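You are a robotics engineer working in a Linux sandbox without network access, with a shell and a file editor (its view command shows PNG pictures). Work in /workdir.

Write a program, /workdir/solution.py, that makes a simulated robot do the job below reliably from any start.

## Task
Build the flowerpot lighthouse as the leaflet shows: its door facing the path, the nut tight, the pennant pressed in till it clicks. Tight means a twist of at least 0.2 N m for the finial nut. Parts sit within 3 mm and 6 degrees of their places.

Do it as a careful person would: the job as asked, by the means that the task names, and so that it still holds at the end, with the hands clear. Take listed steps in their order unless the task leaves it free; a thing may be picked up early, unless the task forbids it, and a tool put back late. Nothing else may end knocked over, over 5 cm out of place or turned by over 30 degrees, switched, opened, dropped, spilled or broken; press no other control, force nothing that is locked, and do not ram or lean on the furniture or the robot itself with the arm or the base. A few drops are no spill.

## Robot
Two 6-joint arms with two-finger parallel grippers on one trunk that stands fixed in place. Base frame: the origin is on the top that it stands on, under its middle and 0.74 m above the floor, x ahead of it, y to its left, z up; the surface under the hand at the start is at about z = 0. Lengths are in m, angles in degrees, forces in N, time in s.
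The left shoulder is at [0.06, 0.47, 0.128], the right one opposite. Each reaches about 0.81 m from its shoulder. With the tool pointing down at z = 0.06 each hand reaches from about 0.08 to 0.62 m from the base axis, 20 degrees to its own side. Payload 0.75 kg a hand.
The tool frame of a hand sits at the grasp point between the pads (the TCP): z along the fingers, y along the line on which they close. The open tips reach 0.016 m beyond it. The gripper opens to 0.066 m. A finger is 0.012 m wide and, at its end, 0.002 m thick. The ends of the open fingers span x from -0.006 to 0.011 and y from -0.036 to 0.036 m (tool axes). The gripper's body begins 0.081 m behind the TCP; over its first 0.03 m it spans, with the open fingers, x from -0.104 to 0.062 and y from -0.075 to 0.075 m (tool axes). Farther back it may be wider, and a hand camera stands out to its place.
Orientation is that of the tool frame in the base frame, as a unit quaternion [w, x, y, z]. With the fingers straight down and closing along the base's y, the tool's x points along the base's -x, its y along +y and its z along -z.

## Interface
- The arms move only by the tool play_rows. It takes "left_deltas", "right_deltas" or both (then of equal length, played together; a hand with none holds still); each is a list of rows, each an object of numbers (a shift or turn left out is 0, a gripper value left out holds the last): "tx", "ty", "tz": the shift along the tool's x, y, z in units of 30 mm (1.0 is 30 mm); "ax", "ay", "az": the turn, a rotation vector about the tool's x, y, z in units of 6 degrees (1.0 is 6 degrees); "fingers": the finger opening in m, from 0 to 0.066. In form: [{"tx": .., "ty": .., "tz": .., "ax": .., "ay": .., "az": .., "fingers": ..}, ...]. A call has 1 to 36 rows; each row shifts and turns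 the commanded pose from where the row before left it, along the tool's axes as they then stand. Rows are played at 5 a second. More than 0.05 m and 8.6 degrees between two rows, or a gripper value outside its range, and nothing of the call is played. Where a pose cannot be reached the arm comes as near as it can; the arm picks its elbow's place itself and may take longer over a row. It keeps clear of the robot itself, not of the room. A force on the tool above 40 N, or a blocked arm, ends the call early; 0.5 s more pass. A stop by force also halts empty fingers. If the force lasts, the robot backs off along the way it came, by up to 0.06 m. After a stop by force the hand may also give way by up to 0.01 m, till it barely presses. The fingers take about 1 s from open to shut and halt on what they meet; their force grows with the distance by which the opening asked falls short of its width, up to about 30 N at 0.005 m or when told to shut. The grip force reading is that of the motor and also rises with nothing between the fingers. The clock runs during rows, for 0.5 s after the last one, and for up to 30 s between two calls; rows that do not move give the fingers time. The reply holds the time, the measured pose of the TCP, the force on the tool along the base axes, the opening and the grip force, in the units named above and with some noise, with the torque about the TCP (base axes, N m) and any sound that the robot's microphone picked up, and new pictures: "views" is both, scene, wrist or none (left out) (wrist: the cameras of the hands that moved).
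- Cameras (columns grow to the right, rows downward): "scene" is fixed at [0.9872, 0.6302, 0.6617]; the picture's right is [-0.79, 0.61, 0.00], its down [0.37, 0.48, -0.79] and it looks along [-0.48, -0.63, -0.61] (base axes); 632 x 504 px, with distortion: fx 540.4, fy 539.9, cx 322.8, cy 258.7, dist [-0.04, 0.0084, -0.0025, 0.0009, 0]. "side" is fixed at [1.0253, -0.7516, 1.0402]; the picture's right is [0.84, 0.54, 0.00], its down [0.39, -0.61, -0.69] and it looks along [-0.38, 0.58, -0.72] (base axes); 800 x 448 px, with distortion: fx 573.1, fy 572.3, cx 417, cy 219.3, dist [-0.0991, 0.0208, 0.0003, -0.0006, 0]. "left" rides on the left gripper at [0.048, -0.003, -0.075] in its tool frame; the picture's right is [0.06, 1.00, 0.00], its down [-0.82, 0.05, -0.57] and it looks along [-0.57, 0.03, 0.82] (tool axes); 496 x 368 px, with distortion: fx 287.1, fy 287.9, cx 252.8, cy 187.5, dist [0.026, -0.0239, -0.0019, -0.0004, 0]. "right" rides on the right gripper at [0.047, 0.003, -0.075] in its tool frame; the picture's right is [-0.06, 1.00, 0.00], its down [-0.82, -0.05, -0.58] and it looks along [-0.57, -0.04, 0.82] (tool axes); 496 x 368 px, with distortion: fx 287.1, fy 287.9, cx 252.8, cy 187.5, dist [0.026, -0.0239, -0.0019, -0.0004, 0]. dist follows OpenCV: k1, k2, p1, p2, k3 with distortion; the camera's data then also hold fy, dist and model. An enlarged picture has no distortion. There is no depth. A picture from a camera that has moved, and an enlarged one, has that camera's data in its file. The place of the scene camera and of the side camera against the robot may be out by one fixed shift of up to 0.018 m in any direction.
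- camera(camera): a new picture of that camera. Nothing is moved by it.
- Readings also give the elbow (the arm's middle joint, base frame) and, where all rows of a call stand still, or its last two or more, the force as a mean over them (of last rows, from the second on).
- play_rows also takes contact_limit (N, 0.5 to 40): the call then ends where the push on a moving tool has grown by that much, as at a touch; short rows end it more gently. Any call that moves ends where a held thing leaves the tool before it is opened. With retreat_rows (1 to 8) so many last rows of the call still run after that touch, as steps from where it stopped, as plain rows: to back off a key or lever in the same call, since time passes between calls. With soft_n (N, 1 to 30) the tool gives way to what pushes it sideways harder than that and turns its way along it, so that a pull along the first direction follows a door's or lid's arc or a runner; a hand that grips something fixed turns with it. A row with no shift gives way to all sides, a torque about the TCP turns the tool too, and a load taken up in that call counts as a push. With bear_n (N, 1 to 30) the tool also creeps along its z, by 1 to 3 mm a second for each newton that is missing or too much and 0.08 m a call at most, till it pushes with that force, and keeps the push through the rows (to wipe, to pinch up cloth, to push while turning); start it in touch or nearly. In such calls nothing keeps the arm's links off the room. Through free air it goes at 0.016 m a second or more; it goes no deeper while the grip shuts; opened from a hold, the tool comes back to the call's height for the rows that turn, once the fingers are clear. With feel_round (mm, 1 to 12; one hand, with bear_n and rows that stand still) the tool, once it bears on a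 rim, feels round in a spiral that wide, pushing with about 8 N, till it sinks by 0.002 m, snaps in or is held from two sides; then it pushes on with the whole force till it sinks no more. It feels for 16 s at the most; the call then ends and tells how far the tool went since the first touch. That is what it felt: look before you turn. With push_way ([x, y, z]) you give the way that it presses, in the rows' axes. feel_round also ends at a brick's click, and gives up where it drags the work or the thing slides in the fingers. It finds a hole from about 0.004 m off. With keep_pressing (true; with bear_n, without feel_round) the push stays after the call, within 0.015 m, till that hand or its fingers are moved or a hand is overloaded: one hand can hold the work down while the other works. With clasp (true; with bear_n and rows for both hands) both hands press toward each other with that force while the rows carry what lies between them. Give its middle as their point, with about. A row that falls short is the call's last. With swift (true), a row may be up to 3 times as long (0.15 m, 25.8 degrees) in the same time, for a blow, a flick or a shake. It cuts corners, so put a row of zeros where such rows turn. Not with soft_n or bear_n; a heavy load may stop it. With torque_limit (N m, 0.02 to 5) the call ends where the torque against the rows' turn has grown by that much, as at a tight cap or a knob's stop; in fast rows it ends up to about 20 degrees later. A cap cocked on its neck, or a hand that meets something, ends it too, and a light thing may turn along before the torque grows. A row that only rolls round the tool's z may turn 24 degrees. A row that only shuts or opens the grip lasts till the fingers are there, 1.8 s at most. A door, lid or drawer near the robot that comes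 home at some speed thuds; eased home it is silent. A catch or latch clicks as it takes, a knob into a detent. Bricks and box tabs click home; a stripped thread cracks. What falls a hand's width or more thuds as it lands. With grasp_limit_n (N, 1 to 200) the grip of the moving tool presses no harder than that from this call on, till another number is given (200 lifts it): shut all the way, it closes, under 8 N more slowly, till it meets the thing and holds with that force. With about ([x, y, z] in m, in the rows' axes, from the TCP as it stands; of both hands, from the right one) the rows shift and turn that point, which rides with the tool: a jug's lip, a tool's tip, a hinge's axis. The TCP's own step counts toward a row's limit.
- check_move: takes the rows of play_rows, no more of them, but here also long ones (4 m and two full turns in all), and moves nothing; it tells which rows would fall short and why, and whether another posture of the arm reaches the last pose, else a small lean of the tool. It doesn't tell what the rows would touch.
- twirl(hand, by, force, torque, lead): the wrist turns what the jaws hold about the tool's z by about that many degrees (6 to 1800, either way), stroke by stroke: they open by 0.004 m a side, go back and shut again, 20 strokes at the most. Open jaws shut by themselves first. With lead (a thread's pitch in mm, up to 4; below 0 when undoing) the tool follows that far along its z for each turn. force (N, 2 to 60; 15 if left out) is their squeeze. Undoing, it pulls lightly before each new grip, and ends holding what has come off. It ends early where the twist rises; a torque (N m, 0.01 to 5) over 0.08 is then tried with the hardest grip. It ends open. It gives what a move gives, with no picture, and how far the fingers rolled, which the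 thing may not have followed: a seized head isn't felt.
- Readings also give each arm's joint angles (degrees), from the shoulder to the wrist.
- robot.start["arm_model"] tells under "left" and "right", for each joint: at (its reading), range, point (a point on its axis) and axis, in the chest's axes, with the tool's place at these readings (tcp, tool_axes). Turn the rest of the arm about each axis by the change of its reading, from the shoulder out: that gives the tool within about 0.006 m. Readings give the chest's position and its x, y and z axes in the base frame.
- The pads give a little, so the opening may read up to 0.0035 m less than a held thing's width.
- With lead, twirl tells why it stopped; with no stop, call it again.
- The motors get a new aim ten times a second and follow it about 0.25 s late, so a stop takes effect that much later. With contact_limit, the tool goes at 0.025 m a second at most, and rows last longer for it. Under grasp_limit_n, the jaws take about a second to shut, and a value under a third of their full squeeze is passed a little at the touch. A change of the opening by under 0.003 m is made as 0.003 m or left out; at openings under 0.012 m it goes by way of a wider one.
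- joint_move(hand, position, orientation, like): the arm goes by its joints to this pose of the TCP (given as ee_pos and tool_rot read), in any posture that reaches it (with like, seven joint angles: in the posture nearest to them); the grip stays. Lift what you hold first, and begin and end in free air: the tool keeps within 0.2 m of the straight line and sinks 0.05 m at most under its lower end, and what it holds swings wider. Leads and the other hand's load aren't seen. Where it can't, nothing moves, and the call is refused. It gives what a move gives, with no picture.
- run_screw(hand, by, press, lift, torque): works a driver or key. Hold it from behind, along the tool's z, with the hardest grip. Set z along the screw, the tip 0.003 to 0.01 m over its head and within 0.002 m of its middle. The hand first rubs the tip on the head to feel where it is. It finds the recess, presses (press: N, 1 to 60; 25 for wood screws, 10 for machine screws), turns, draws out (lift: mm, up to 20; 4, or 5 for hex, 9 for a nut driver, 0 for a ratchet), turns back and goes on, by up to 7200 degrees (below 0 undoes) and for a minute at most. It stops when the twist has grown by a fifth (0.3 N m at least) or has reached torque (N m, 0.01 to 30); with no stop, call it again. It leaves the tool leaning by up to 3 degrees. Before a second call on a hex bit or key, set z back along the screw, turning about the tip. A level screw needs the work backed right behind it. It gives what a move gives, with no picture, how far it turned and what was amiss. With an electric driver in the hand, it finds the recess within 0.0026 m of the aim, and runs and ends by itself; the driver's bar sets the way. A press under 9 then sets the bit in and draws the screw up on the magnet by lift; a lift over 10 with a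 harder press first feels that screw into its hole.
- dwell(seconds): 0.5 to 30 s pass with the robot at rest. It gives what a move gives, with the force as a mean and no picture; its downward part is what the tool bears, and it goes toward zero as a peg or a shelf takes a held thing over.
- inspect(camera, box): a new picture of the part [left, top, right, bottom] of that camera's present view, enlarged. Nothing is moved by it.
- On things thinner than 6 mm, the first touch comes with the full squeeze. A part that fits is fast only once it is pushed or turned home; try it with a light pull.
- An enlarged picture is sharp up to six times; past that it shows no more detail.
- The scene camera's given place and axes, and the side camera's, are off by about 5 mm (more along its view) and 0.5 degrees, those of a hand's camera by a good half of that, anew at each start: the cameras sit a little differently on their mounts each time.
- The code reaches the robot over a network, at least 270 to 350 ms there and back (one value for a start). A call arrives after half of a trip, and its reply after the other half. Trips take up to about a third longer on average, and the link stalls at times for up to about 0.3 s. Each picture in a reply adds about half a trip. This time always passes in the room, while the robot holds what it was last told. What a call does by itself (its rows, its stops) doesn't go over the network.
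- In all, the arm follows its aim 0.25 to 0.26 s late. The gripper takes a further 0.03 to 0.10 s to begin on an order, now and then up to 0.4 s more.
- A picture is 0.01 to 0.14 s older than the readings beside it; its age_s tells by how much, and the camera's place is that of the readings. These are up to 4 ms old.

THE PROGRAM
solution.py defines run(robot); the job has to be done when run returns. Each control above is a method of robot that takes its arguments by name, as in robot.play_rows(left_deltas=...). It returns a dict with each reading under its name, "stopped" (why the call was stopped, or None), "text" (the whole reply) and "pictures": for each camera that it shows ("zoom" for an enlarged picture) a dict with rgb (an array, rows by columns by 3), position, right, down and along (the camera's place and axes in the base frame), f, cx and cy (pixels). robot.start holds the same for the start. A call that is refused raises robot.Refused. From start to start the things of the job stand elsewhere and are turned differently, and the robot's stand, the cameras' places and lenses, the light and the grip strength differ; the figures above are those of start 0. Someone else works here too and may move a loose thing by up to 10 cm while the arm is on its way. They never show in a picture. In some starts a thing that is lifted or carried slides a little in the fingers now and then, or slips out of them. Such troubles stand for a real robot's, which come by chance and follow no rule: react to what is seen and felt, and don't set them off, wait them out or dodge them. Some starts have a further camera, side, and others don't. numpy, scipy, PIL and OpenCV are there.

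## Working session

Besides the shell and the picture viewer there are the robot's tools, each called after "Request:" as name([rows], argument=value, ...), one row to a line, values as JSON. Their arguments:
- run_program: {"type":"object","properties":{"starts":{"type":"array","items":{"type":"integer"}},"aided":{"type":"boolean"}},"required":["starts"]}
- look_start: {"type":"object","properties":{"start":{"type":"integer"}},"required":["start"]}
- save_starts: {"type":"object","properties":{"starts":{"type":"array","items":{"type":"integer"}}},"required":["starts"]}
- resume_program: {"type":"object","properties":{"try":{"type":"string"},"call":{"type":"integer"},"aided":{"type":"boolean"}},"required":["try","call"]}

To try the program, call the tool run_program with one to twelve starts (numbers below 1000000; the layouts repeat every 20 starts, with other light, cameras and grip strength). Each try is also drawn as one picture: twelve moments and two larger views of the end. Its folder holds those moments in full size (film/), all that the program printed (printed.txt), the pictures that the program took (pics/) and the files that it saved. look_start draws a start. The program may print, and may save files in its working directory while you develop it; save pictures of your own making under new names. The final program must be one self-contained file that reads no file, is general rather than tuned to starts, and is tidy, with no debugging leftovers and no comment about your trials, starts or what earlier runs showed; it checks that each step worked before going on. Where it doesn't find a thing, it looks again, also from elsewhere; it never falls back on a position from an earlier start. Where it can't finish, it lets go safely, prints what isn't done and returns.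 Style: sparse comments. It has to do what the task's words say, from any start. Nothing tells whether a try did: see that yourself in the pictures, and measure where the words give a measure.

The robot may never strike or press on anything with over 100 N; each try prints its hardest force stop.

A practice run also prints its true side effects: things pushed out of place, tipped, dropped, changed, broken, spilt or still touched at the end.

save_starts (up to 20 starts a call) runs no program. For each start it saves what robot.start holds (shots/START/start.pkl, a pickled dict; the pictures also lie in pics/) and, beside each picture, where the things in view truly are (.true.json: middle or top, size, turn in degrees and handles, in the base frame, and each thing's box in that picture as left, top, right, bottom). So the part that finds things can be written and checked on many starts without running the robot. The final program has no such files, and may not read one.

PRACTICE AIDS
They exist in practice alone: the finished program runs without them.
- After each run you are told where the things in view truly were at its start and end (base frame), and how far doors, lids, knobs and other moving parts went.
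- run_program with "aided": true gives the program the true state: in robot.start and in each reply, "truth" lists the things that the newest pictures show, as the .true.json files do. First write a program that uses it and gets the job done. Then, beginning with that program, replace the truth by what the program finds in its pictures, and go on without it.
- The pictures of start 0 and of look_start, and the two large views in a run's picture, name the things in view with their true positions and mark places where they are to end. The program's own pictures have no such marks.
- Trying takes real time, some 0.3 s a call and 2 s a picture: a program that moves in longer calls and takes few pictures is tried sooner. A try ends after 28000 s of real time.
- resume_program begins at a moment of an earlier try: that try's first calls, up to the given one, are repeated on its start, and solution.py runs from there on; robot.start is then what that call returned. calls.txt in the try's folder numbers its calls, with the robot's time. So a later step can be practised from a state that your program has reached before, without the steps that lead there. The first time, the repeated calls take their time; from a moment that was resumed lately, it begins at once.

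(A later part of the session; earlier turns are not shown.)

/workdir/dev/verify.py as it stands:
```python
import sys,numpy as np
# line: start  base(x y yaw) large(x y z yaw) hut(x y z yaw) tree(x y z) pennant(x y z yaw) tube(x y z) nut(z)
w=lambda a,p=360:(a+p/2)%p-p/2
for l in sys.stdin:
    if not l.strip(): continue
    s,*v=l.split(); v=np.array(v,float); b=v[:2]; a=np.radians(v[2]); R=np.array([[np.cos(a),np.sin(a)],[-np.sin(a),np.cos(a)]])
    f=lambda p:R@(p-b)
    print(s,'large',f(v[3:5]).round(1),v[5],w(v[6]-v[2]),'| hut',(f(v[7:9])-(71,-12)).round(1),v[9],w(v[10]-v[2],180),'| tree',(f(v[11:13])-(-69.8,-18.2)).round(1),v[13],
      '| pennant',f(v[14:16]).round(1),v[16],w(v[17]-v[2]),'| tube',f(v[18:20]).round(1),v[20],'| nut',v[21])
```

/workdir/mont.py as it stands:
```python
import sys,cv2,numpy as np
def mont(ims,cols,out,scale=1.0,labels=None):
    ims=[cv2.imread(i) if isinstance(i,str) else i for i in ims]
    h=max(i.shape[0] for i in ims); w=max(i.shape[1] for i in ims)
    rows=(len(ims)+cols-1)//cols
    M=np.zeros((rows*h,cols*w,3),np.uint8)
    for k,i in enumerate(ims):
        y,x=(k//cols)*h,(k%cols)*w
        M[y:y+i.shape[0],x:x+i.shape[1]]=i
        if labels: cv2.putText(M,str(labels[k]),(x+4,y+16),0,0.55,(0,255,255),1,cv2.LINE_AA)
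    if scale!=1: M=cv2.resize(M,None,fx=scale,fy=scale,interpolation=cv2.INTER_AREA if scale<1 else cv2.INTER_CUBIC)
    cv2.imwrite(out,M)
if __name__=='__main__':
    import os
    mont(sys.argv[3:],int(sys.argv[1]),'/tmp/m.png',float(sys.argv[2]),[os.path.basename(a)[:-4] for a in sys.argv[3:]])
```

Request:
run_program(starts=[9200,9201,9202,9204,9206,9207,9208,9209,9212,9215])

```text
start 9200: the program ran to its end; ended at 1979 s after 1044 calls; force stops 0; side effects: none; picture: runs/060_start9200/film.png
truly, at the start (base frame, m): lighthouse base middle [0.569, -0.017, 0.116], turned -70.0 degrees; large tower pot middle [0.428, -0.25, 0.04], turned 90.0 degrees; medium tower pot middle [0.531, -0.262, 0.036], turned 8.0 degrees; small tower pot middle [0.548, -0.362, 0.032], turned -71.0 degrees; wooden spacer middle [0.616, -0.378, 0.028], turned 159.0 degrees; wooden spacer middle [0.632, -0.295, 0.028], turned 141.0 degrees; gallery saucer middle [0.371, 0.213, 0.016], turned 2.0 degrees; lamp bead middle [0.32, 0.311, 0.011], turned -57.0 degrees; lantern tube middle [0.51, 0.137, 0.021], turned 67.0 degrees; lantern roof middle [0.441, 0.399, 0.015], turned 105.0 degrees; toy hut middle [0.624, 0.353, 0.029], turned 61.0 degrees; toy tree middle [0.559, 0.32, 0.04], turned 108.0 degrees; finial nut middle [0.655, 0.174, 0.017], turned -60.0 degrees; blue pennant middle [0.529, 0.393, 0.013], turned 47.0 degrees; leaflet middle [0.2, -0.083, 0.133], turned 98.0 degrees; ware board middle [0.5, 0.27, 0.012], turned 90.0 degrees
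truly, at the end (base frame, m): lighthouse base middle [0.443, 0.002, 0.116], turned -139.0 degrees; large tower pot middle [0.443, 0.002, 0.055], turned -137.0 degrees; medium tower pot middle [0.443, 0.003, 0.102], turned 100.0 degrees; small tower pot middle [0.442, 0.002, 0.149], turned 30.0 degrees; wooden spacer middle [0.443, 0.002, 0.105], turned -156.0 degrees; wooden spacer middle [0.442, 0.002, 0.148], turned 141.0 degrees; gallery saucer middle [0.443, 0.002, 0.179], turned 92.0 degrees; lamp bead middle [0.442, 0.002, 0.188], turned 1.0 degrees; lantern tube middle [0.442, 0.002, 0.193], turned 40.0 degrees; lantern roof middle [0.443, 0.002, 0.213], turned -78.0 degrees; toy hut middle [0.382, -0.036, 0.044], turned 41.0 degrees; toy tree middle [0.483, 0.062, 0.043], turned 78.0 degrees; finial nut middle [0.443, 0.002, 0.236], turned -64.0 degrees; blue pennant middle [0.434, -0.005, 0.262], turned -140.0 degrees; tea towel middle [0.317, 0.554, 0.018], its own corners [[0.324, 0.54, 0.001], [0.37, 0.646, 0.005], [0.362, 0.639, 0.014], [0.209, 0.478, 0.001]], 30% lying open; ware board middle [0.503, -0.305, 0.005], turned 90.0 degrees

start 9201: the program ran to its end; ended at 2206 s after 1109 calls; force stops 0; side effects: none; picture: runs/060_start9201/film.png
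truly, at the start (base frame, m): lighthouse base middle [0.525, -0.007, 0.116], turned -57.0 degrees; large tower pot middle [0.435, -0.274, 0.04], turned 127.0 degrees; medium tower pot middle [0.458, -0.401, 0.036], turned -43.0 degrees; small tower pot middle [0.627, -0.3, 0.032], turned -77.0 degrees; wooden spacer middle [0.56, -0.397, 0.028], turned 104.0 degrees; wooden spacer middle [0.553, -0.243, 0.028], turned 75.0 degrees; gallery saucer middle [0.404, 0.279, 0.016], turned -108.0 degrees; lamp bead middle [0.344, 0.389, 0.011], turned 81.0 degrees; lantern tube middle [0.528, 0.194, 0.025], turned -41.0 degrees; lantern roof middle [0.485, 0.266, 0.019], turned -65.0 degrees; toy hut middle [0.614, 0.199, 0.029], turned -87.0 degrees; toy tree middle [0.543, 0.384, 0.04], turned 112.0 degrees; finial nut middle [0.463, 0.379, 0.022], turned 162.0 degrees; blue pennant middle [0.621, 0.33, 0.013], turned 160.0 degrees; leaflet middle [0.187, -0.047, 0.133], turned 94.0 degrees; ware board middle [0.501, -0.297, 0.005], turned 91.0 degrees
truly, at the end (base frame, m): lighthouse base middle [0.426, 0.001, 0.116], turned -145.0 degrees; large tower pot middle [0.426, 0.001, 0.055], turned -148.0 degrees; medium tower pot middle [0.427, 0.001, 0.102], turned -141.0 degrees; small tower pot middle [0.427, 0.001, 0.149], turned -63.0 degrees; wooden spacer middle [0.427, 0.001, 0.105], turned -121.0 degrees; wooden spacer middle [0.427, 0.001, 0.148], turned -11.0 degrees; gallery saucer middle [0.427, 0.001, 0.179], turned 79.0 degrees; lamp bead middle [0.427, 0.0, 0.188], turned 68.0 degrees; lantern tube middle [0.425, 0.002, 0.193], turned -176.0 degrees; lantern roof middle [0.426, 0.002, 0.213], turned 129.0 degrees; toy hut middle [0.361, -0.03,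 0.044], turned -145.0 degrees; toy tree middle [0.473, 0.056, 0.043], turned 57.0 degrees; finial nut middle [0.426, 0.001, 0.236], turned -136.0 degrees; blue pennant middle [0.417, -0.006, 0.262], turned -145.0 degrees; tea towel middle [0.317, 0.554, 0.018], its own corners [[0.324, 0.54, 0.001], [0.37, 0.646, 0.005], [0.362, 0.639, 0.014], [0.209, 0.478, 0.001]], 30% lying open; ware board middle [0.501, -0.297, 0.005], turned 91.0 degrees
the base is not where it should be

start 9202: the program ran to its end; ended at 1995 s after 1025 calls; force stops 0; side effects: none; picture: runs/060_start9202/film.png
truly, at the start (base frame, m): lighthouse base middle [0.547, 0.014, 0.116], turned 5.0 degrees; large tower pot middle [0.496, -0.204, 0.04], turned 82.0 degrees; medium tower pot middle [0.477, -0.336, 0.036], turned 105.0 degrees; small tower pot middle [0.58, -0.367, 0.032], turned 25.0 degrees; wooden spacer middle [0.725, -0.323, 0.009], turned -95.0 degrees; wooden spacer middle [0.574, -0.284, 0.028], turned 175.0 degrees; gallery saucer middle [0.402, 0.394, 0.014], turned 115.0 degrees; lamp bead middle [0.431, 0.285, 0.02], turned -76.0 degrees; lantern tube middle [0.494, 0.132, 0.021], turned -70.0 degrees; lantern roof middle [0.503, 0.297, 0.019], turned 96.0 degrees; toy hut middle [0.662, 0.16, 0.029], turned 125.0 degrees; toy tree middle [0.582, 0.392, 0.04], turned -158.0 degrees; finial nut middle [0.555, 0.166, 0.022], turned 148.0 degrees; blue pennant middle [0.605, 0.241, 0.013], turned -4.0 degrees; leaflet middle [0.258, 0.001, 0.133], turned 91.0 degrees; ware board middle [0.544, 0.272, 0.012], turned 93.0 degrees
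truly, at the end (base frame, m): lighthouse base middle [0.455, 0.016, 0.116], turned -6.0 degrees; large tower pot middle [0.456, 0.017, 0.055], turned -9.0 degrees; medium tower pot middle [0.456, 0.017, 0.102], turned -166.0 degrees; small tower pot middle [0.455, 0.016, 0.149], turned 110.0 degrees; wooden spacer middle [0.456, 0.017, 0.105], turned 124.0 degrees; wooden spacer middle [0.456, 0.017, 0.148], turned -97.0 degrees; gallery saucer middle [0.455, 0.016, 0.179], turned -90.0 degrees; lamp bead middle [0.455, 0.017, 0.188], turned 56.0 degrees; lantern tube middle [0.456, 0.017, 0.193], turned -107.0 degrees; lantern roof middle [0.456, 0.016, 0.213], turned -83.0 degrees; toy hut middle [0.525, -0.003, 0.044], turned -6.0 degrees; toy tree middle [0.384, 0.006, 0.043], turned 107.0 degrees; finial nut middle [0.455, 0.016, 0.236], turned 122.0 degrees; blue pennant middle [0.467, 0.015, 0.262], turned -5.0 degrees; tea towel middle [0.367, 0.554, 0.018], its own corners [[0.374, 0.54, 0.001], [0.42, 0.646, 0.005], [0.412, 0.639, 0.014], [0.259, 0.478, 0.001]], 30% lying open; ware board middle [0.544, 0.272, 0.012], turned 93.0 degrees

start 9204: the program ran to its end; ended at 1971 s after 1047 calls; force stops 0; side effects: none; picture: runs/060_start9204/film.png
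truly, at the start (base frame, m): lighthouse base middle [0.553, -0.099, 0.116], turned 168.0 degrees; large tower pot middle [0.423, -0.32, 0.04], turned 87.0 degrees; medium tower pot middle [0.533, -0.288, 0.036], turned -165.0 degrees; small tower pot middle [0.633, -0.472, 0.032], turned 118.0 degrees; wooden spacer middle [0.609, -0.322, 0.028], turned -162.0 degrees; wooden spacer middle [0.517, -0.446, 0.028], turned -162.0 degrees; gallery saucer middle [0.362, 0.178, 0.016], turned 158.0 degrees; lamp bead middle [0.345, 0.282, 0.011], turned 87.0 degrees; lantern tube middle [0.604, 0.034, 0.021], turned -116.0 degrees; lantern roof middle [0.54, 0.164, 0.019], turned -160.0 degrees; toy hut middle [0.603, 0.303, 0.025], turned -134.0 degrees; toy tree middle [0.608, 0.128, 0.04], turned -25.0 degrees; finial nut middle [0.472, 0.288, 0.022], turned -12.0 degrees; blue pennant middle [0.474, 0.203, 0.013], turned 85.0 degrees; leaflet middle [0.188, -0.051, 0.133], turned 88.0 degrees; ware board middle [0.496, 0.176, 0.012], turned 85.0 degrees
truly, at the end (base frame, m): lighthouse base middle [0.433, -0.02, 0.116], turned 175.0 degrees; large tower pot middle [0.433, -0.02, 0.055], turned 173.0 degrees; medium tower pot middle [0.433, -0.02, 0.102], turned -53.0 degrees; small tower pot middle [0.434, -0.02, 0.149], turned 133.0 degrees; wooden spacer middle [0.433, -0.021, 0.105], turned 152.0 degrees; wooden spacer middle [0.433, -0.02, 0.148], turned -116.0 degrees; gallery saucer middle [0.433, -0.021, 0.179], turned 8.0 degrees; lamp bead middle [0.434, -0.02, 0.188], turned -7.0 degrees; lantern tube middle [0.433, -0.02, 0.193], turned -143.0 degrees; lantern roof middle [0.433, -0.021, 0.213], turned 91.0 degrees; toy hut middle [0.364, -0.002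, 0.044], turned 175.0 degrees; toy tree middle [0.504, -0.008, 0.043], turned -70.0 degrees; finial nut middle [0.433, -0.02, 0.236], turned 62.0 degrees; blue pennant middle [0.421, -0.019, 0.262], turned 175.0 degrees; tea towel middle [0.317, 0.454, 0.018], its own corners [[0.324, 0.44, 0.001], [0.37, 0.546, 0.005], [0.362, 0.539, 0.014], [0.209, 0.378, 0.001]], 30% lying open; ware board middle [0.498, -0.389, 0.005], turned 92.0 degrees
the right arm stopped: stopped in row 18 (right hand): the held thing left the tool; the commanded pose is now the measured one

start 9206: the program ran to its end; ended at 2021 s after 1056 calls; force stops 0; side effects: none; picture: runs/060_start9206/film.png
truly, at the start (base frame, m): lighthouse base middle [0.552, -0.008, 0.116], turned 18.0 degrees; large tower pot middle [0.423, -0.211, 0.04], turned 87.0 degrees; medium tower pot middle [0.454, -0.348, 0.036], turned 74.0 degrees; small tower pot middle [0.638, -0.373, 0.03], turned -116.0 degrees; wooden spacer middle [0.578, -0.22, 0.028], turned 61.0 degrees; wooden spacer middle [0.515, -0.185, 0.028], turned -9.0 degrees; gallery saucer middle [0.345, 0.364, 0.012], turned -100.0 degrees; lamp bead middle [0.33, 0.268, 0.011], turned 31.0 degrees; lantern tube middle [0.645, 0.31, 0.025], turned 153.0 degrees; lantern roof middle [0.486, 0.173, 0.015], turned -109.0 degrees; toy hut middle [0.638, 0.227, 0.029], turned 173.0 degrees; toy tree middle [0.431, 0.319, 0.04], turned 164.0 degrees; finial nut middle [0.58, 0.21, 0.022], turned 110.0 degrees; blue pennant middle [0.604, 0.409, 0.013], turned 83.0 degrees; leaflet middle [0.216, -0.002, 0.133], turned 86.0 degrees; tea towel middle [0.317, 0.554, 0.018], its own corners [[0.324, 0.54, 0.001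], [0.37, 0.646, 0.005], [0.362, 0.639, 0.014], [0.209, 0.478, 0.001]], 30% lying open
truly, at the end (base frame, m): lighthouse base middle [0.449, 0.013, 0.116], turned 65.0 degrees; large tower pot middle [0.449, 0.013, 0.055], turned 63.0 degrees; medium tower pot middle [0.449, 0.013, 0.102], turned -164.0 degrees; small tower pot middle [0.449, 0.013, 0.149], turned -99.0 degrees; wooden spacer middle [0.448, 0.013, 0.105], turned 52.0 degrees; wooden spacer middle [0.448, 0.013, 0.148], turned 62.0 degrees; gallery saucer middle [0.448, 0.013, 0.179], turned -57.0 degrees; lamp bead middle [0.448, 0.013, 0.188], turned 123.0 degrees; lantern tube middle [0.449, 0.013, 0.193], turned 72.0 degrees; lantern roof middle [0.449, 0.013, 0.213], turned -123.0 degrees; toy hut middle [0.49, 0.072, 0.044], turned 65.0 degrees; toy tree middle [0.435, -0.058, 0.043], turned 57.0 degrees; finial nut middle [0.449, 0.013, 0.236], turned 92.0 degrees; blue pennant middle [0.453, 0.024, 0.262], turned 66.0 degrees; tea towel middle [0.317, 0.554, 0.018], its own corners [[0.324, 0.54, 0.001], [0.37, 0.646, 0.005], [0.362, 0.639, 0.014], [0.209, 0.478, 0.001]], 30% lying open; ware board middle [0.509, 0.304, 0.012], turned 94.0 degrees
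the right arm stopped: stopped in row 6 (right hand): the held thing left the tool; the commanded pose is now the measured one

start 9207: the program ran to its end; ended at 2005 s after 983 calls; force stops 0; side effects: none; picture: runs/060_start9207/film.png
truly, at the start (base frame, m): lighthouse base middle [0.477, -0.095, 0.116], turned 91.0 degrees; large tower pot middle [0.463, -0.284, 0.04], turned -180.0 degrees; medium tower pot middle [0.477, -0.437, 0.036], turned 163.0 degrees; small tower pot middle [0.582, -0.271, 0.032], turned 144.0 degrees; wooden spacer middle [0.569, -0.483, 0.028], turned 43.0 degrees; wooden spacer middle [0.55, -0.427, 0.028], turned -82.0 degrees; gallery saucer middle [0.392, 0.118, 0.016], turned -173.0 degrees; lamp bead middle [0.369, 0.275, 0.02], turned -163.0 degrees; lantern tube middle [0.643, 0.157, 0.022], turned 22.0 degrees; lantern roof middle [0.625, 0.039, 0.01], turned 102.0 degrees; toy hut middle [0.652, 0.231, 0.02], turned -170.0 degrees; toy tree middle [0.433, 0.186, 0.021], turned -130.0 degrees; finial nut middle [0.43, 0.329, 0.011], turned 6.0 degrees; blue pennant middle [0.584, 0.244, 0.013], turned -13.0 degrees; leaflet middle [0.212, -0.126, 0.133], turned 94.0 degrees; ware board middle [0.492, 0.18, 0.012], turned 93.0 degrees
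truly, at the end (base frame, m): lighthouse base middle [0.439, -0.047, 0.116], turned 171.0 degrees; large tower pot middle [0.439, -0.046, 0.055], turned 170.0 degrees; medium tower pot middle [0.439, -0.047, 0.102], turned -52.0 degrees; small tower pot middle [0.439, -0.047, 0.149], turned 163.0 degrees; wooden spacer middle [0.439, -0.047, 0.105], turned 91.0 degrees; wooden spacer middle [0.439, -0.047, 0.148], turned -44.0 degrees; gallery saucer middle [0.439, -0.047, 0.179], turned -114.0 degrees; lamp bead middle [0.439, -0.046, 0.188], turned -93.0 degrees; lantern tube middle [0.439, -0.047, 0.193], turned -45.0 degrees; lantern roof middle [0.439, -0.047, 0.213], turned 58.0 degrees; toy hut middle [0.37, -0.024, 0.044], turned 171.0 degrees; toy tree middle [0.51, -0.04, 0.043], turned 123.0 degrees; finial nut middle [0.439, -0.047, 0.236], turned -131.0 degrees; blue pennant middle [0.427, -0.045, 0.262], turned 169.0 degrees; tea towel middle [0.317, 0.454, 0.018], its own corners [[0.324, 0.44, 0.001], [0.37, 0.546, 0.005], [0.362, 0.539, 0.014], [0.209, 0.378, 0.001]], 30% lying open; ware board middle [0.507, -0.374, 0.005], turned 89.0 degrees

start 9208: the program ran to its end; ended at 2028 s after 977 calls; force stops 0; side effects: none; picture: runs/060_start9208/film.png
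truly, at the start (base frame, m): lighthouse base middle [0.487, -0.095, 0.116], turned 86.0 degrees; large tower pot middle [0.438, -0.27, 0.04], turned 168.0 degrees; medium tower pot middle [0.464, -0.505, 0.033], turned -166.0 degrees; small tower pot middle [0.584, -0.321, 0.032], turned -126.0 degrees; wooden spacer middle [0.613, -0.395, 0.028], turned -120.0 degrees; wooden spacer middle [0.668, -0.266, 0.009], turned 104.0 degrees; gallery saucer middle [0.361, 0.257, 0.015], turned -75.0 degrees; lamp bead middle [0.385, 0.165, 0.02], turned -143.0 degrees; lantern tube middle [0.566, 0.054, 0.025], turned 124.0 degrees; lantern roof middle [0.616, 0.273, 0.019], turned -75.0 degrees; toy hut middle [0.441, 0.12, 0.029], turned -160.0 degrees; toy tree middle [0.639, 0.038, 0.031], turned -54.0 degrees; finial nut middle [0.615, 0.119, 0.022], turned 143.0 degrees; blue pennant middle [0.452, 0.225, 0.013], turned -110.0 degrees; leaflet middle [0.219, -0.006, 0.133], turned 90.0 degrees; ware board middle [0.503, 0.174, 0.012], turned 88.0 degrees
truly, at the end (base frame, m): lighthouse base middle [0.444, -0.07, 0.116], turned 166.0 degrees; large tower pot middle [0.443, -0.07, 0.055], turned 164.0 degrees; medium tower pot middle [0.443, -0.07, 0.102], turned -17.0 degrees; small tower pot middle [0.444, -0.07, 0.149], turned -143.0 degrees; wooden spacer middle [0.444, -0.07, 0.148], turned -122.0 degrees; wooden spacer middle [0.443, -0.07, 0.105], turned -22.0 degrees; gallery saucer middle [0.444, -0.07, 0.179], turned -123.0 degrees; lamp bead middle [0.444, -0.07, 0.188], turned -66.0 degrees; lantern tube middle [0.444, -0.07, 0.193], turned 85.0 degrees; lantern roof middle [0.444, -0.07, 0.213], turned -82.0 degrees; toy hut middle [0.378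, -0.042, 0.044], turned 167.0 degrees; toy tree middle [0.516, -0.069, 0.043], turned -96.0 degrees; finial nut middle [0.444, -0.07, 0.236], turned 173.0 degrees; blue pennant middle [0.432, -0.067, 0.262], turned 164.0 degrees; tea towel middle [0.317, 0.454, 0.018], its own corners [[0.324, 0.44, 0.001], [0.37, 0.546, 0.005], [0.362, 0.539, 0.014], [0.209, 0.378, 0.001]], 30% lying open; ware board middle [0.51, -0.364, 0.005], turned 94.0 degrees

start 9209: the program ran to its end; ended at 2090 s after 1069 calls; force stops 0; side effects: none; picture: runs/060_start9209/film.png
truly, at the start (base frame, m): lighthouse base middle [0.528, -0.108, 0.116], turned 96.0 degrees; large tower pot middle [0.437, -0.315, 0.04], turned 86.0 degrees; medium tower pot middle [0.475, -0.474, 0.036], turned -49.0 degrees; small tower pot middle [0.621, -0.441, 0.032], turned -137.0 degrees; wooden spacer middle [0.477, -0.39, 0.028], turned -28.0 degrees; wooden spacer middle [0.647, -0.279, 0.028], turned 91.0 degrees; gallery saucer middle [0.385, 0.103, 0.016], turned 88.0 degrees; lamp bead middle [0.379, 0.269, 0.02], turned -156.0 degrees; lantern tube middle [0.657, 0.069, 0.021], turned -132.0 degrees; lantern roof middle [0.559, 0.105, 0.019], turned -4.0 degrees; toy hut middle [0.599, 0.228, 0.029], turned -86.0 degrees; toy tree middle [0.514, 0.296, 0.031], turned 159.0 degrees; finial nut middle [0.444, 0.287, 0.022], turned -60.0 degrees; blue pennant middle [0.483, 0.065, 0.013], turned 104.0 degrees; leaflet middle [0.181, -0.089, 0.133], turned 88.0 degrees; ware board middle [0.5, 0.17, 0.012], turned 90.0 degrees
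truly, at the end (base frame, m): lighthouse base middle [0.391, -0.025, 0.116], turned 167.0 degrees; large tower pot middle [0.392, -0.025, 0.055], turned 165.0 degrees; medium tower pot middle [0.391, -0.025, 0.102], turned -24.0 degrees; small tower pot middle [0.391, -0.025, 0.149], turned -126.0 degrees; wooden spacer middle [0.391, -0.025, 0.148], turned 132.0 degrees; wooden spacer middle [0.392, -0.025, 0.105], turned 100.0 degrees; gallery saucer middle [0.391, -0.025, 0.179], turned 154.0 degrees; lamp bead middle [0.391, -0.025, 0.188], turned 51.0 degrees; lantern tube middle [0.391, -0.025, 0.193], turned 107.0 degrees; lantern roof middle [0.391, -0.025, 0.213], turned -54.0 degrees; toy hut middle [0.325, 0.003, 0.044], turned 167.0 degrees; toy tree middle [0.463, -0.023, 0.043], turned 95.0 degrees; finial nut middle [0.391, -0.025, 0.236], turned 37.0 degrees; blue pennant middle [0.38, -0.022, 0.262], turned 165.0 degrees; tea towel middle [0.317, 0.454, 0.018], its own corners [[0.324, 0.441, 0.001], [0.37, 0.546, 0.005], [0.361, 0.539, 0.014], [0.209, 0.378, 0.001]], 30% lying open; ware board middle [0.508, -0.375, 0.005], turned 86.0 degrees

start 9212: the program ran to its end; ended at 2170 s after 1057 calls; force stops 0; side effects: none; picture: runs/060_start9212/film.png
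truly, at the start (base frame, m): lighthouse base middle [0.538, -0.1, 0.116], turned -142.0 degrees; large tower pot middle [0.511, -0.279, 0.04], turned -86.0 degrees; medium tower pot middle [0.507, -0.478, 0.036], turned -171.0 degrees; small tower pot middle [0.61, -0.334, 0.032], turned -148.0 degrees; wooden spacer middle [0.596, -0.25, 0.028], turned -86.0 degrees; wooden spacer middle [0.655, -0.256, 0.028], turned -60.0 degrees; gallery saucer middle [0.44, 0.112, 0.016], turned 0.0 degrees; lamp bead middle [0.423, 0.27, 0.02], turned -129.0 degrees; lantern tube middle [0.698, 0.205, 0.025], turned -178.0 degrees; lantern roof middle [0.562, 0.18, 0.019], turned 96.0 degrees; toy hut middle [0.605, 0.117, 0.029], turned -54.0 degrees; toy tree middle [0.631, 0.227, 0.04], turned -126.0 degrees; finial nut middle [0.489, 0.192, 0.022], turned 166.0 degrees; blue pennant middle [0.608, 0.295, 0.008], turned -64.0 degrees; leaflet middle [0.171, 0.83, 0.133], turned 90.0 degrees; tea towel middle [0.367, 0.454, 0.018], its own corners [[0.374, 0.44, 0.001], [0.42, 0.546, 0.005], [0.412, 0.539, 0.014], [0.259, 0.378, 0.001]], 30% lying open
truly, at the end (base frame, m): lighthouse base middle [0.45, -0.055, 0.116], turned 164.0 degrees; large tower pot middle [0.451, -0.055, 0.055], turned 165.0 degrees; medium tower pot middle [0.451, -0.055, 0.102], turned -34.0 degrees; small tower pot middle [0.451, -0.055, 0.149], turned -130.0 degrees; wooden spacer middle [0.45, -0.055, 0.148], turned -90.0 degrees; wooden spacer middle [0.451, -0.055, 0.105], turned -38.0 degrees; gallery saucer middle [0.451, -0.055, 0.179], turned 20.0 degrees; lamp bead middle [0.45, -0.055, 0.188], turned 63.0 degrees; lantern tube middle [0.451, -0.054, 0.193], turned 128.0 degrees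; lantern roof middle [0.451, -0.055, 0.213], turned 112.0 degrees; toy hut middle [0.386, -0.024, 0.044], turned 164.0 degrees; toy tree middle [0.522, -0.057, 0.043], turned 179.0 degrees; finial nut middle [0.45, -0.055, 0.236], turned 97.0 degrees; blue pennant middle [0.439, -0.052, 0.262], turned 163.0 degrees; tea towel middle [0.367, 0.454, 0.018], its own corners [[0.374, 0.44, 0.001], [0.42, 0.546, 0.005], [0.412, 0.539, 0.014], [0.259, 0.378, 0.001]], 30% lying open; ware board middle [0.544, -0.364, 0.005], turned 95.0 degrees

start 9215: the program ran to its end; ended at 2080 s after 1050 calls; force stops 0; side effects: none; picture: runs/060_start9215/film.png
truly, at the start (base frame, m): lighthouse base middle [0.502, -0.1, 0.116], turned -3.0 degrees; large tower pot middle [0.429, -0.447, 0.04], turned -42.0 degrees; medium tower pot middle [0.651, -0.466, 0.032], turned -133.0 degrees; small tower pot middle [0.633, -0.315, 0.032], turned -22.0 degrees; wooden spacer middle [0.436, -0.361, 0.028], turned -76.0 degrees; wooden spacer middle [0.592, -0.383, 0.028], turned -65.0 degrees; gallery saucer middle [0.421, 0.112, 0.016], turned 178.0 degrees; lamp bead middle [0.364, 0.272, 0.02], turned -108.0 degrees; lantern tube middle [0.655, 0.148, 0.021], turned -175.0 degrees; lantern roof middle [0.591, 0.271, 0.019], turned -70.0 degrees; toy hut middle [0.424, 0.325, 0.016], turned 98.0 degrees; toy tree middle [0.426, 0.226, 0.04], turned 73.0 degrees; finial nut middle [0.614, 0.064, 0.022], turned 61.0 degrees; blue pennant middle [0.55, 0.026, 0.004], turned -66.0 degrees; leaflet middle [0.193, -0.08, 0.133], turned 88.0 degrees; ware board middle [0.5, 0.17, 0.012], turned 90.0 degrees
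truly, at the end (base frame, m): lighthouse base middle [0.407, -0.088, 0.116], turned 73.0 degrees; large tower pot middle [0.407, -0.088, 0.055], turned 73.0 degrees; medium tower pot middle [0.407, -0.088, 0.102], turned -109.0 degrees; small tower pot middle [0.408, -0.088, 0.149], turned -19.0 degrees; wooden spacer middle [0.407, -0.088, 0.148], turned -66.0 degrees; wooden spacer middle [0.408, -0.088, 0.105], turned -32.0 degrees; gallery saucer middle [0.407, -0.089, 0.179], turned -132.0 degrees; lamp bead middle [0.407, -0.088, 0.188], turned -61.0 degrees; lantern tube middle [0.407, -0.087, 0.193], turned 109.0 degrees; lantern roof middle [0.407, -0.088, 0.213], turned -67.0 degrees; toy hut middle [0.44, -0.024, 0.044], turned -107.0 degrees; toy tree middle [0.404, -0.161, 0.043], turned -27.0 degrees; finial nut middle [0.407, -0.088, 0.236], turned 82.0 degrees; blue pennant middle [0.41, -0.077, 0.262], turned 73.0 degrees; tea towel middle [0.317, 0.454, 0.018], its own corners [[0.324, 0.441, 0.001], [0.37, 0.546, 0.005], [0.361, 0.539, 0.014], [0.209, 0.378, 0.001]], 30% lying open; ware board middle [0.503, -0.352, 0.005], turned 89.0 degrees
the base is not where it should be
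the pennant is not between the fingers
```

```bash
cd /workdir && cmp solution.py ref/final_b.py && echo same && for s in 9200 9201 9202 9204 9206 9207 9208 9209 9212 9215; do echo "== $s: $(cat runs/060_start$s/printed.txt | cut -c1-140 | tr '\n' '|')"; done; ls runs/060_start9200; head -5 runs/060_start9200/calls.txt | cut -c1-220
python3 dev/verify.py <<E
9200 443 2 -139 443 2 55 -137 382 -36 44 41 483 62 43 434 -5 262 -140 442 2 193 236
9201 426 1 -145 426 1 55 -148 361 -30 44 -145 473 56 43 417 -6 262 -145 425 2 193 236
9202 455 16 -6 456 17 55 -9 525 -3 44 -6 384 6 43 467 15 262 -5 456 17 193 236
9204 433 -20 175 433 -20 55 173 364 -2 44 175 504 -8 43 421 -19 262 175 433 -20 193 236
9206 449 13 65 449 13 55 63 490 72 44 65 435 -58 43 453 24 262 66 449 13 193 236
9207 439 -47 171 439 -46 55 170 370 -24 44 171 510 -40 43 427 -45 262 169 439 -47 193 236
9208 444 -70 166 443 -70 55 164 378 -42 44 167 516 -69 43 432 -67 262 164 444 -70 193 236
9209 391 -25 167 392 -25 55 165 325 3 44 167 463 -23 43 380 -22 262 165 391 -25 193 236
9212 450 -55 164 451 -55 55 165 386 -24 44 164 522 -57 43 439 -52 262 163 451 -54 193 236
9215 407 -88 73 407 -88 55 73 440 -24 44 -107 404 -161 43 410 -77 262 73 407 -87 193 236
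E
```

```text
same
== 9200: 
== 9201: the base is not where it should be|
== 9202: 
== 9204: the right arm stopped: stopped in row 18 (right hand): the held thing left the tool; the commanded pose is now the measured one|
== 9206: the right arm stopped: stopped in row 6 (right hand): the held thing left the tool; the commanded pose is now the measured one|
== 9207: 
== 9208: 
== 9209: 
== 9212: 
== 9215: the base is not where it should be|the pennant is not between the fingers|
calls.txt
film
film.png
pics
printed.txt
solution.py
1 0.2 s camera
2 0.7 s inspect
3 1.3 s inspect
4 1.8 s inspect
5 2.4 s inspect
9200 large [0. 0.] 55.0 2.0 | hut [-0.   0.7] 44.0 0.0 | tree [ 0.2 -0.8] 43.0 | pennant [11.4 -0.6] 262.0 -1.0 | tube [ 0.8 -0.7] 193.0 | nut 236.0
9201 large [0. 0.] 55.0 -3.0 | hut [0.  0.1] 44.0 0.0 | tree [-0.2  0.1] 43.0 | pennant [11.4  0.6] 262.0 0.0 | tube [ 0.2 -1.4] 193.0 | nut 236.0
9202 large [0.9 1.1] 55.0 -3.0 | hut [0.6 0.4] 44.0 0.0 | tree [0.2 0.8] 43.0 | pennant [12.   0.3] 262.0 1.0 | tube [0.9 1.1] 193.0 | nut 236.0
9204 large [0. 0.] 55.0 -2.0 | hut [-0.7  0.1] 44.0 0.0 | tree [0.1 0.1] 43.0 | pennant [12.  0.] 262.0 0.0 | tube [0. 0.] 193.0 | nut 236.0
9206 large [0. 0.] 55.0 -2.0 | hut [-0.2 -0.2] 44.0 0.0 | tree [-0.5  0.9] 43.0 | pennant [11.7  1. ] 262.0 1.0 | tube [0. 0.] 193.0 | nut 236.0
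9207 large [ 0.2 -1. ] 55.0 -1.0 | hut [0.7 0.1] 44.0 0.0 | tree [0.8 0.2] 43.0 | pennant [12.2 -0.1] 262.0 -2.0 | tube [0. 0.] 193.0 | nut 236.0
9208 large [1.  0.2] 55.0 -2.0 | hut [-0.2  0.8] 44.0 1.0 | tree [ 0.2 -0.2] 43.0 | pennant [12.4 -0. ] 262.0 -2.0 | tube [0. 0.] 193.0 | nut 236.0
9209 large [-1.  -0.2] 55.0 -2.0 | hut [-0.4 -0.4] 44.0 0.0 | tree [0.1 0.1] 43.0 | pennant [11.4 -0.4] 262.0 -2.0 | tube [0. 0.] 193.0 | nut 236.0
9212 large [-1.  -0.3] 55.0 1.0 | hut [-0.9 -0.2] 44.0 0.0 | tree [0.  0.3] 43.0 | pennant [11.4  0.1] 262.0 -1.0 | tube [-0.7 -1.2] 193.0 | nut 236.0
9215 large [0. 0.] 55.0 0.0 | hut [-0.1 -0.8] 44.0 0.0 | tree [-0.9 -0.3] 43.0 | pennant [11.4  0.3] 262.0 0.0 | tube [1.  0.3] 193.0 | nut 236.0
```

View /workdir/runs/060_start9215/film.png

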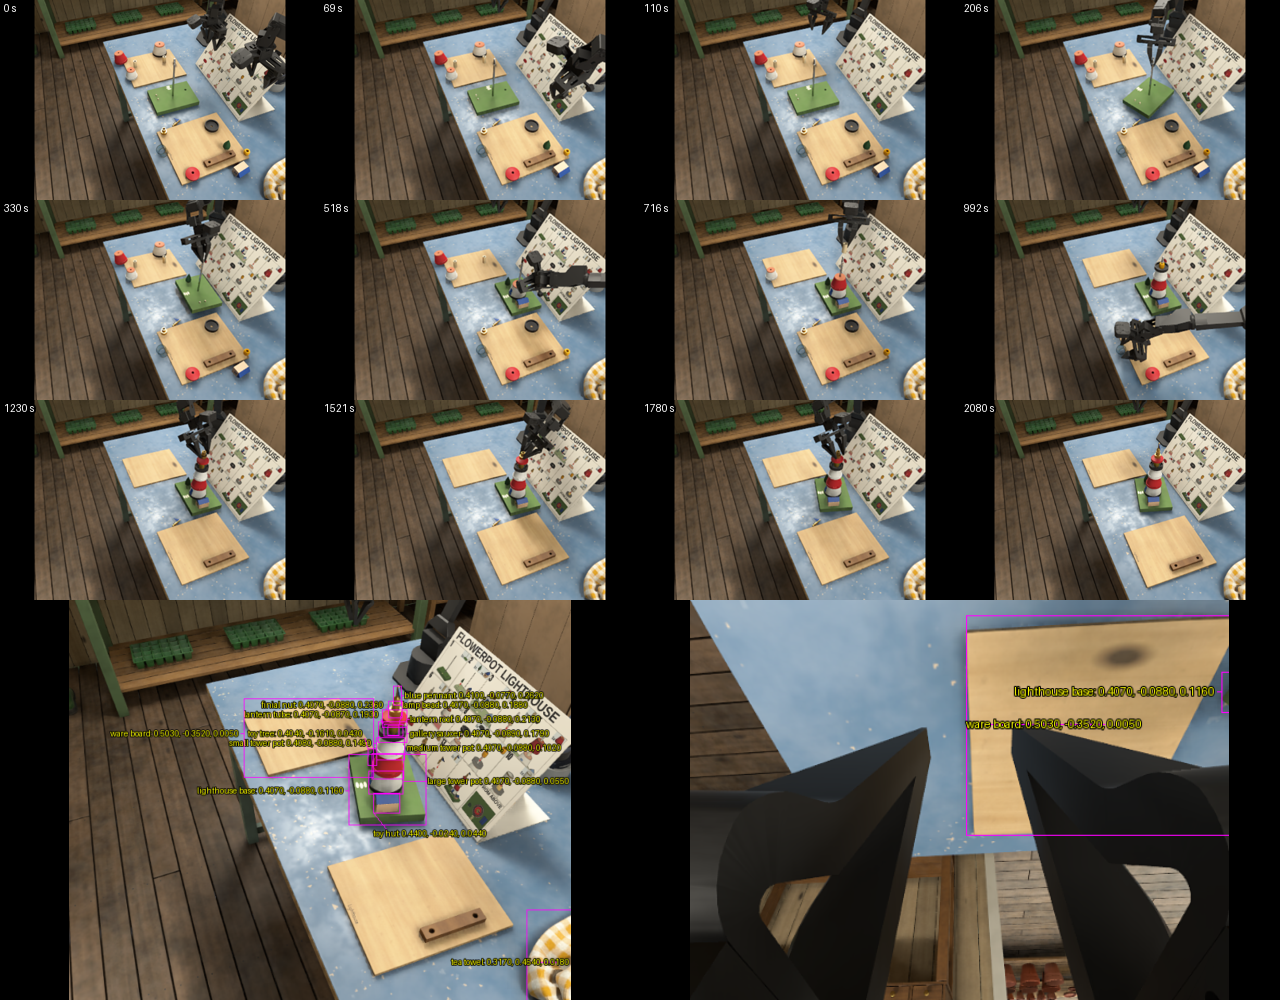

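View /workdir/runs/060_start9201/film.png

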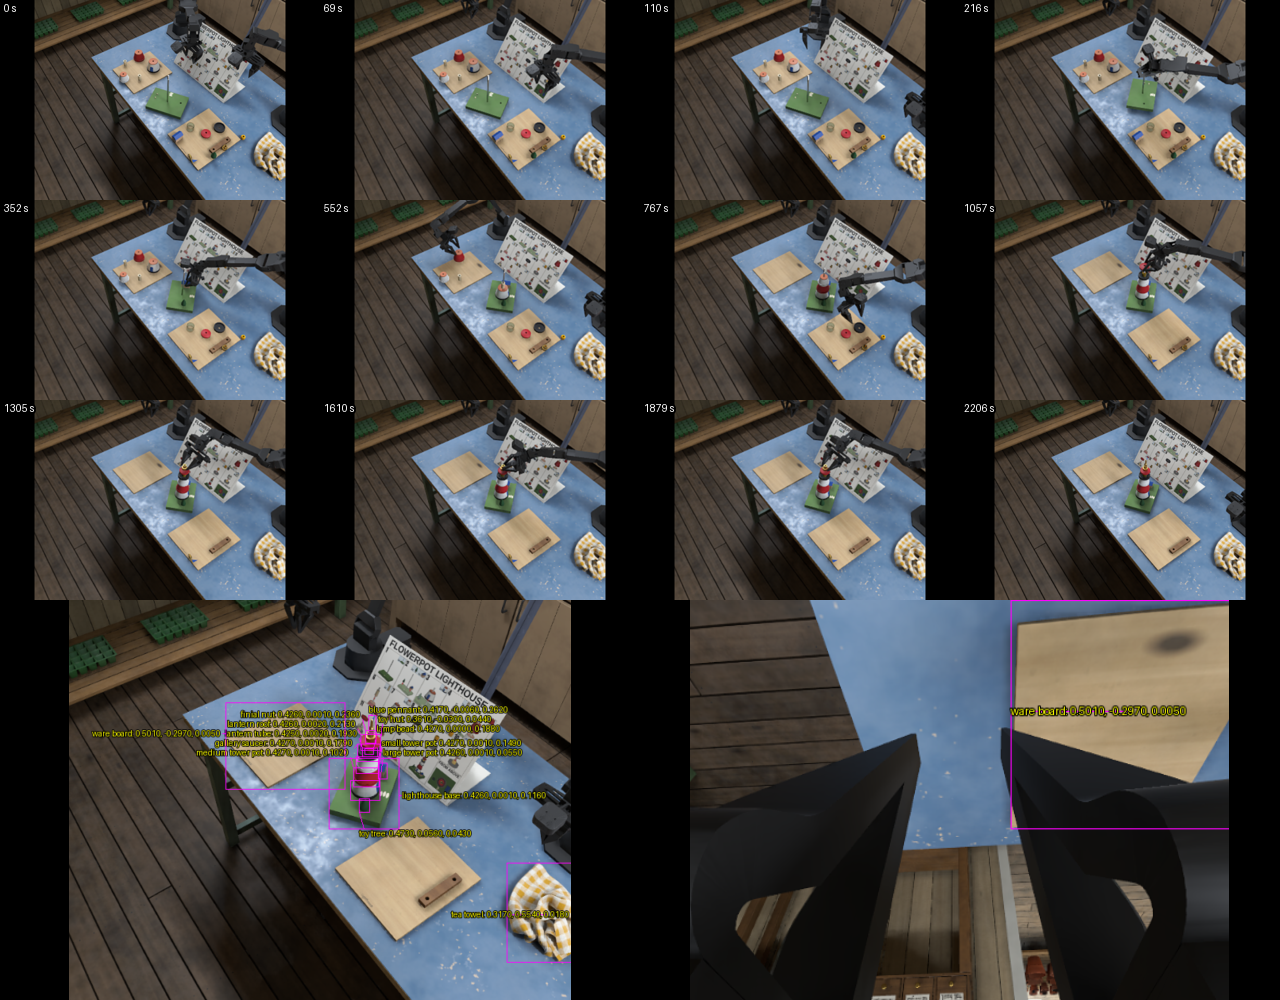

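```bash
cd /workdir && for s in 9204 9206; do echo "== $s"; grep -niE 'stop|left the|thud' runs/060_start$s/calls.txt | cut -c1-200 | head -4; awk '{print $4}' runs/060_start$s/calls.txt | sort | uniq -c | tr '\n' ' '; echo; ls runs/060_start$s/film | tr '\n' ' '; echo; done; python3 mont.py 2 0.62 runs/060_start9204/film.png runs/060_start9206/film.png; cmp solution.py runs/060_start9204/solution.py && echo "solution.py is the tried file"
```

```text
== 9204
    164 camera     373 inspect      21 joint_move     489 play_rows 
00_0s.png 01_74s.png 02_121s.png 03_204s.png 04_318s.png 05_441s.png 06_679s.png 07_897s.png 08_1108s.png 09_1377s.png 10_1619s.png 11_1971s.png 
== 9206
    159 camera     368 inspect      20 joint_move     509 play_rows 
00_0s.png 01_69s.png 02_119s.png 03_205s.png 04_332s.png 05_471s.png 06_719s.png 07_941s.png 08_1160s.png 09_1436s.png 10_1678s.png 11_2021s.png 
solution.py is the tried file
```

View /tmp/m.png

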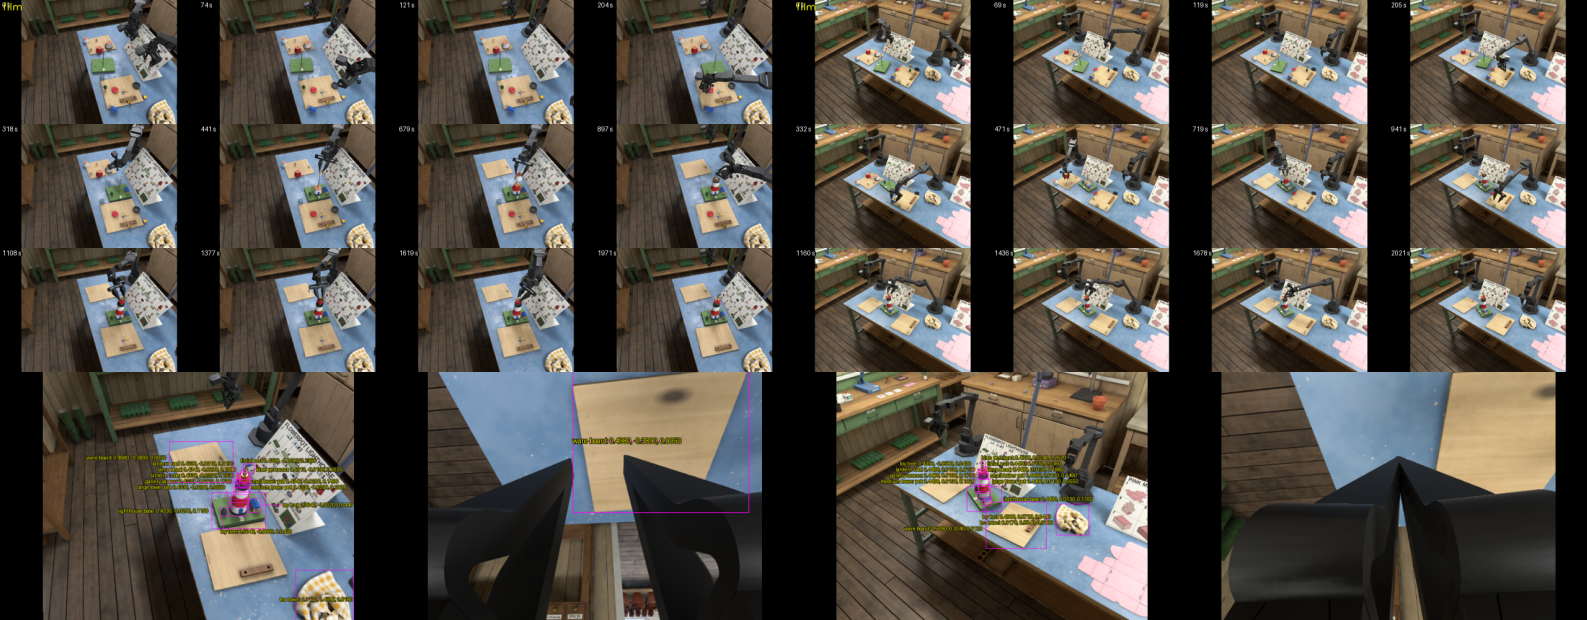

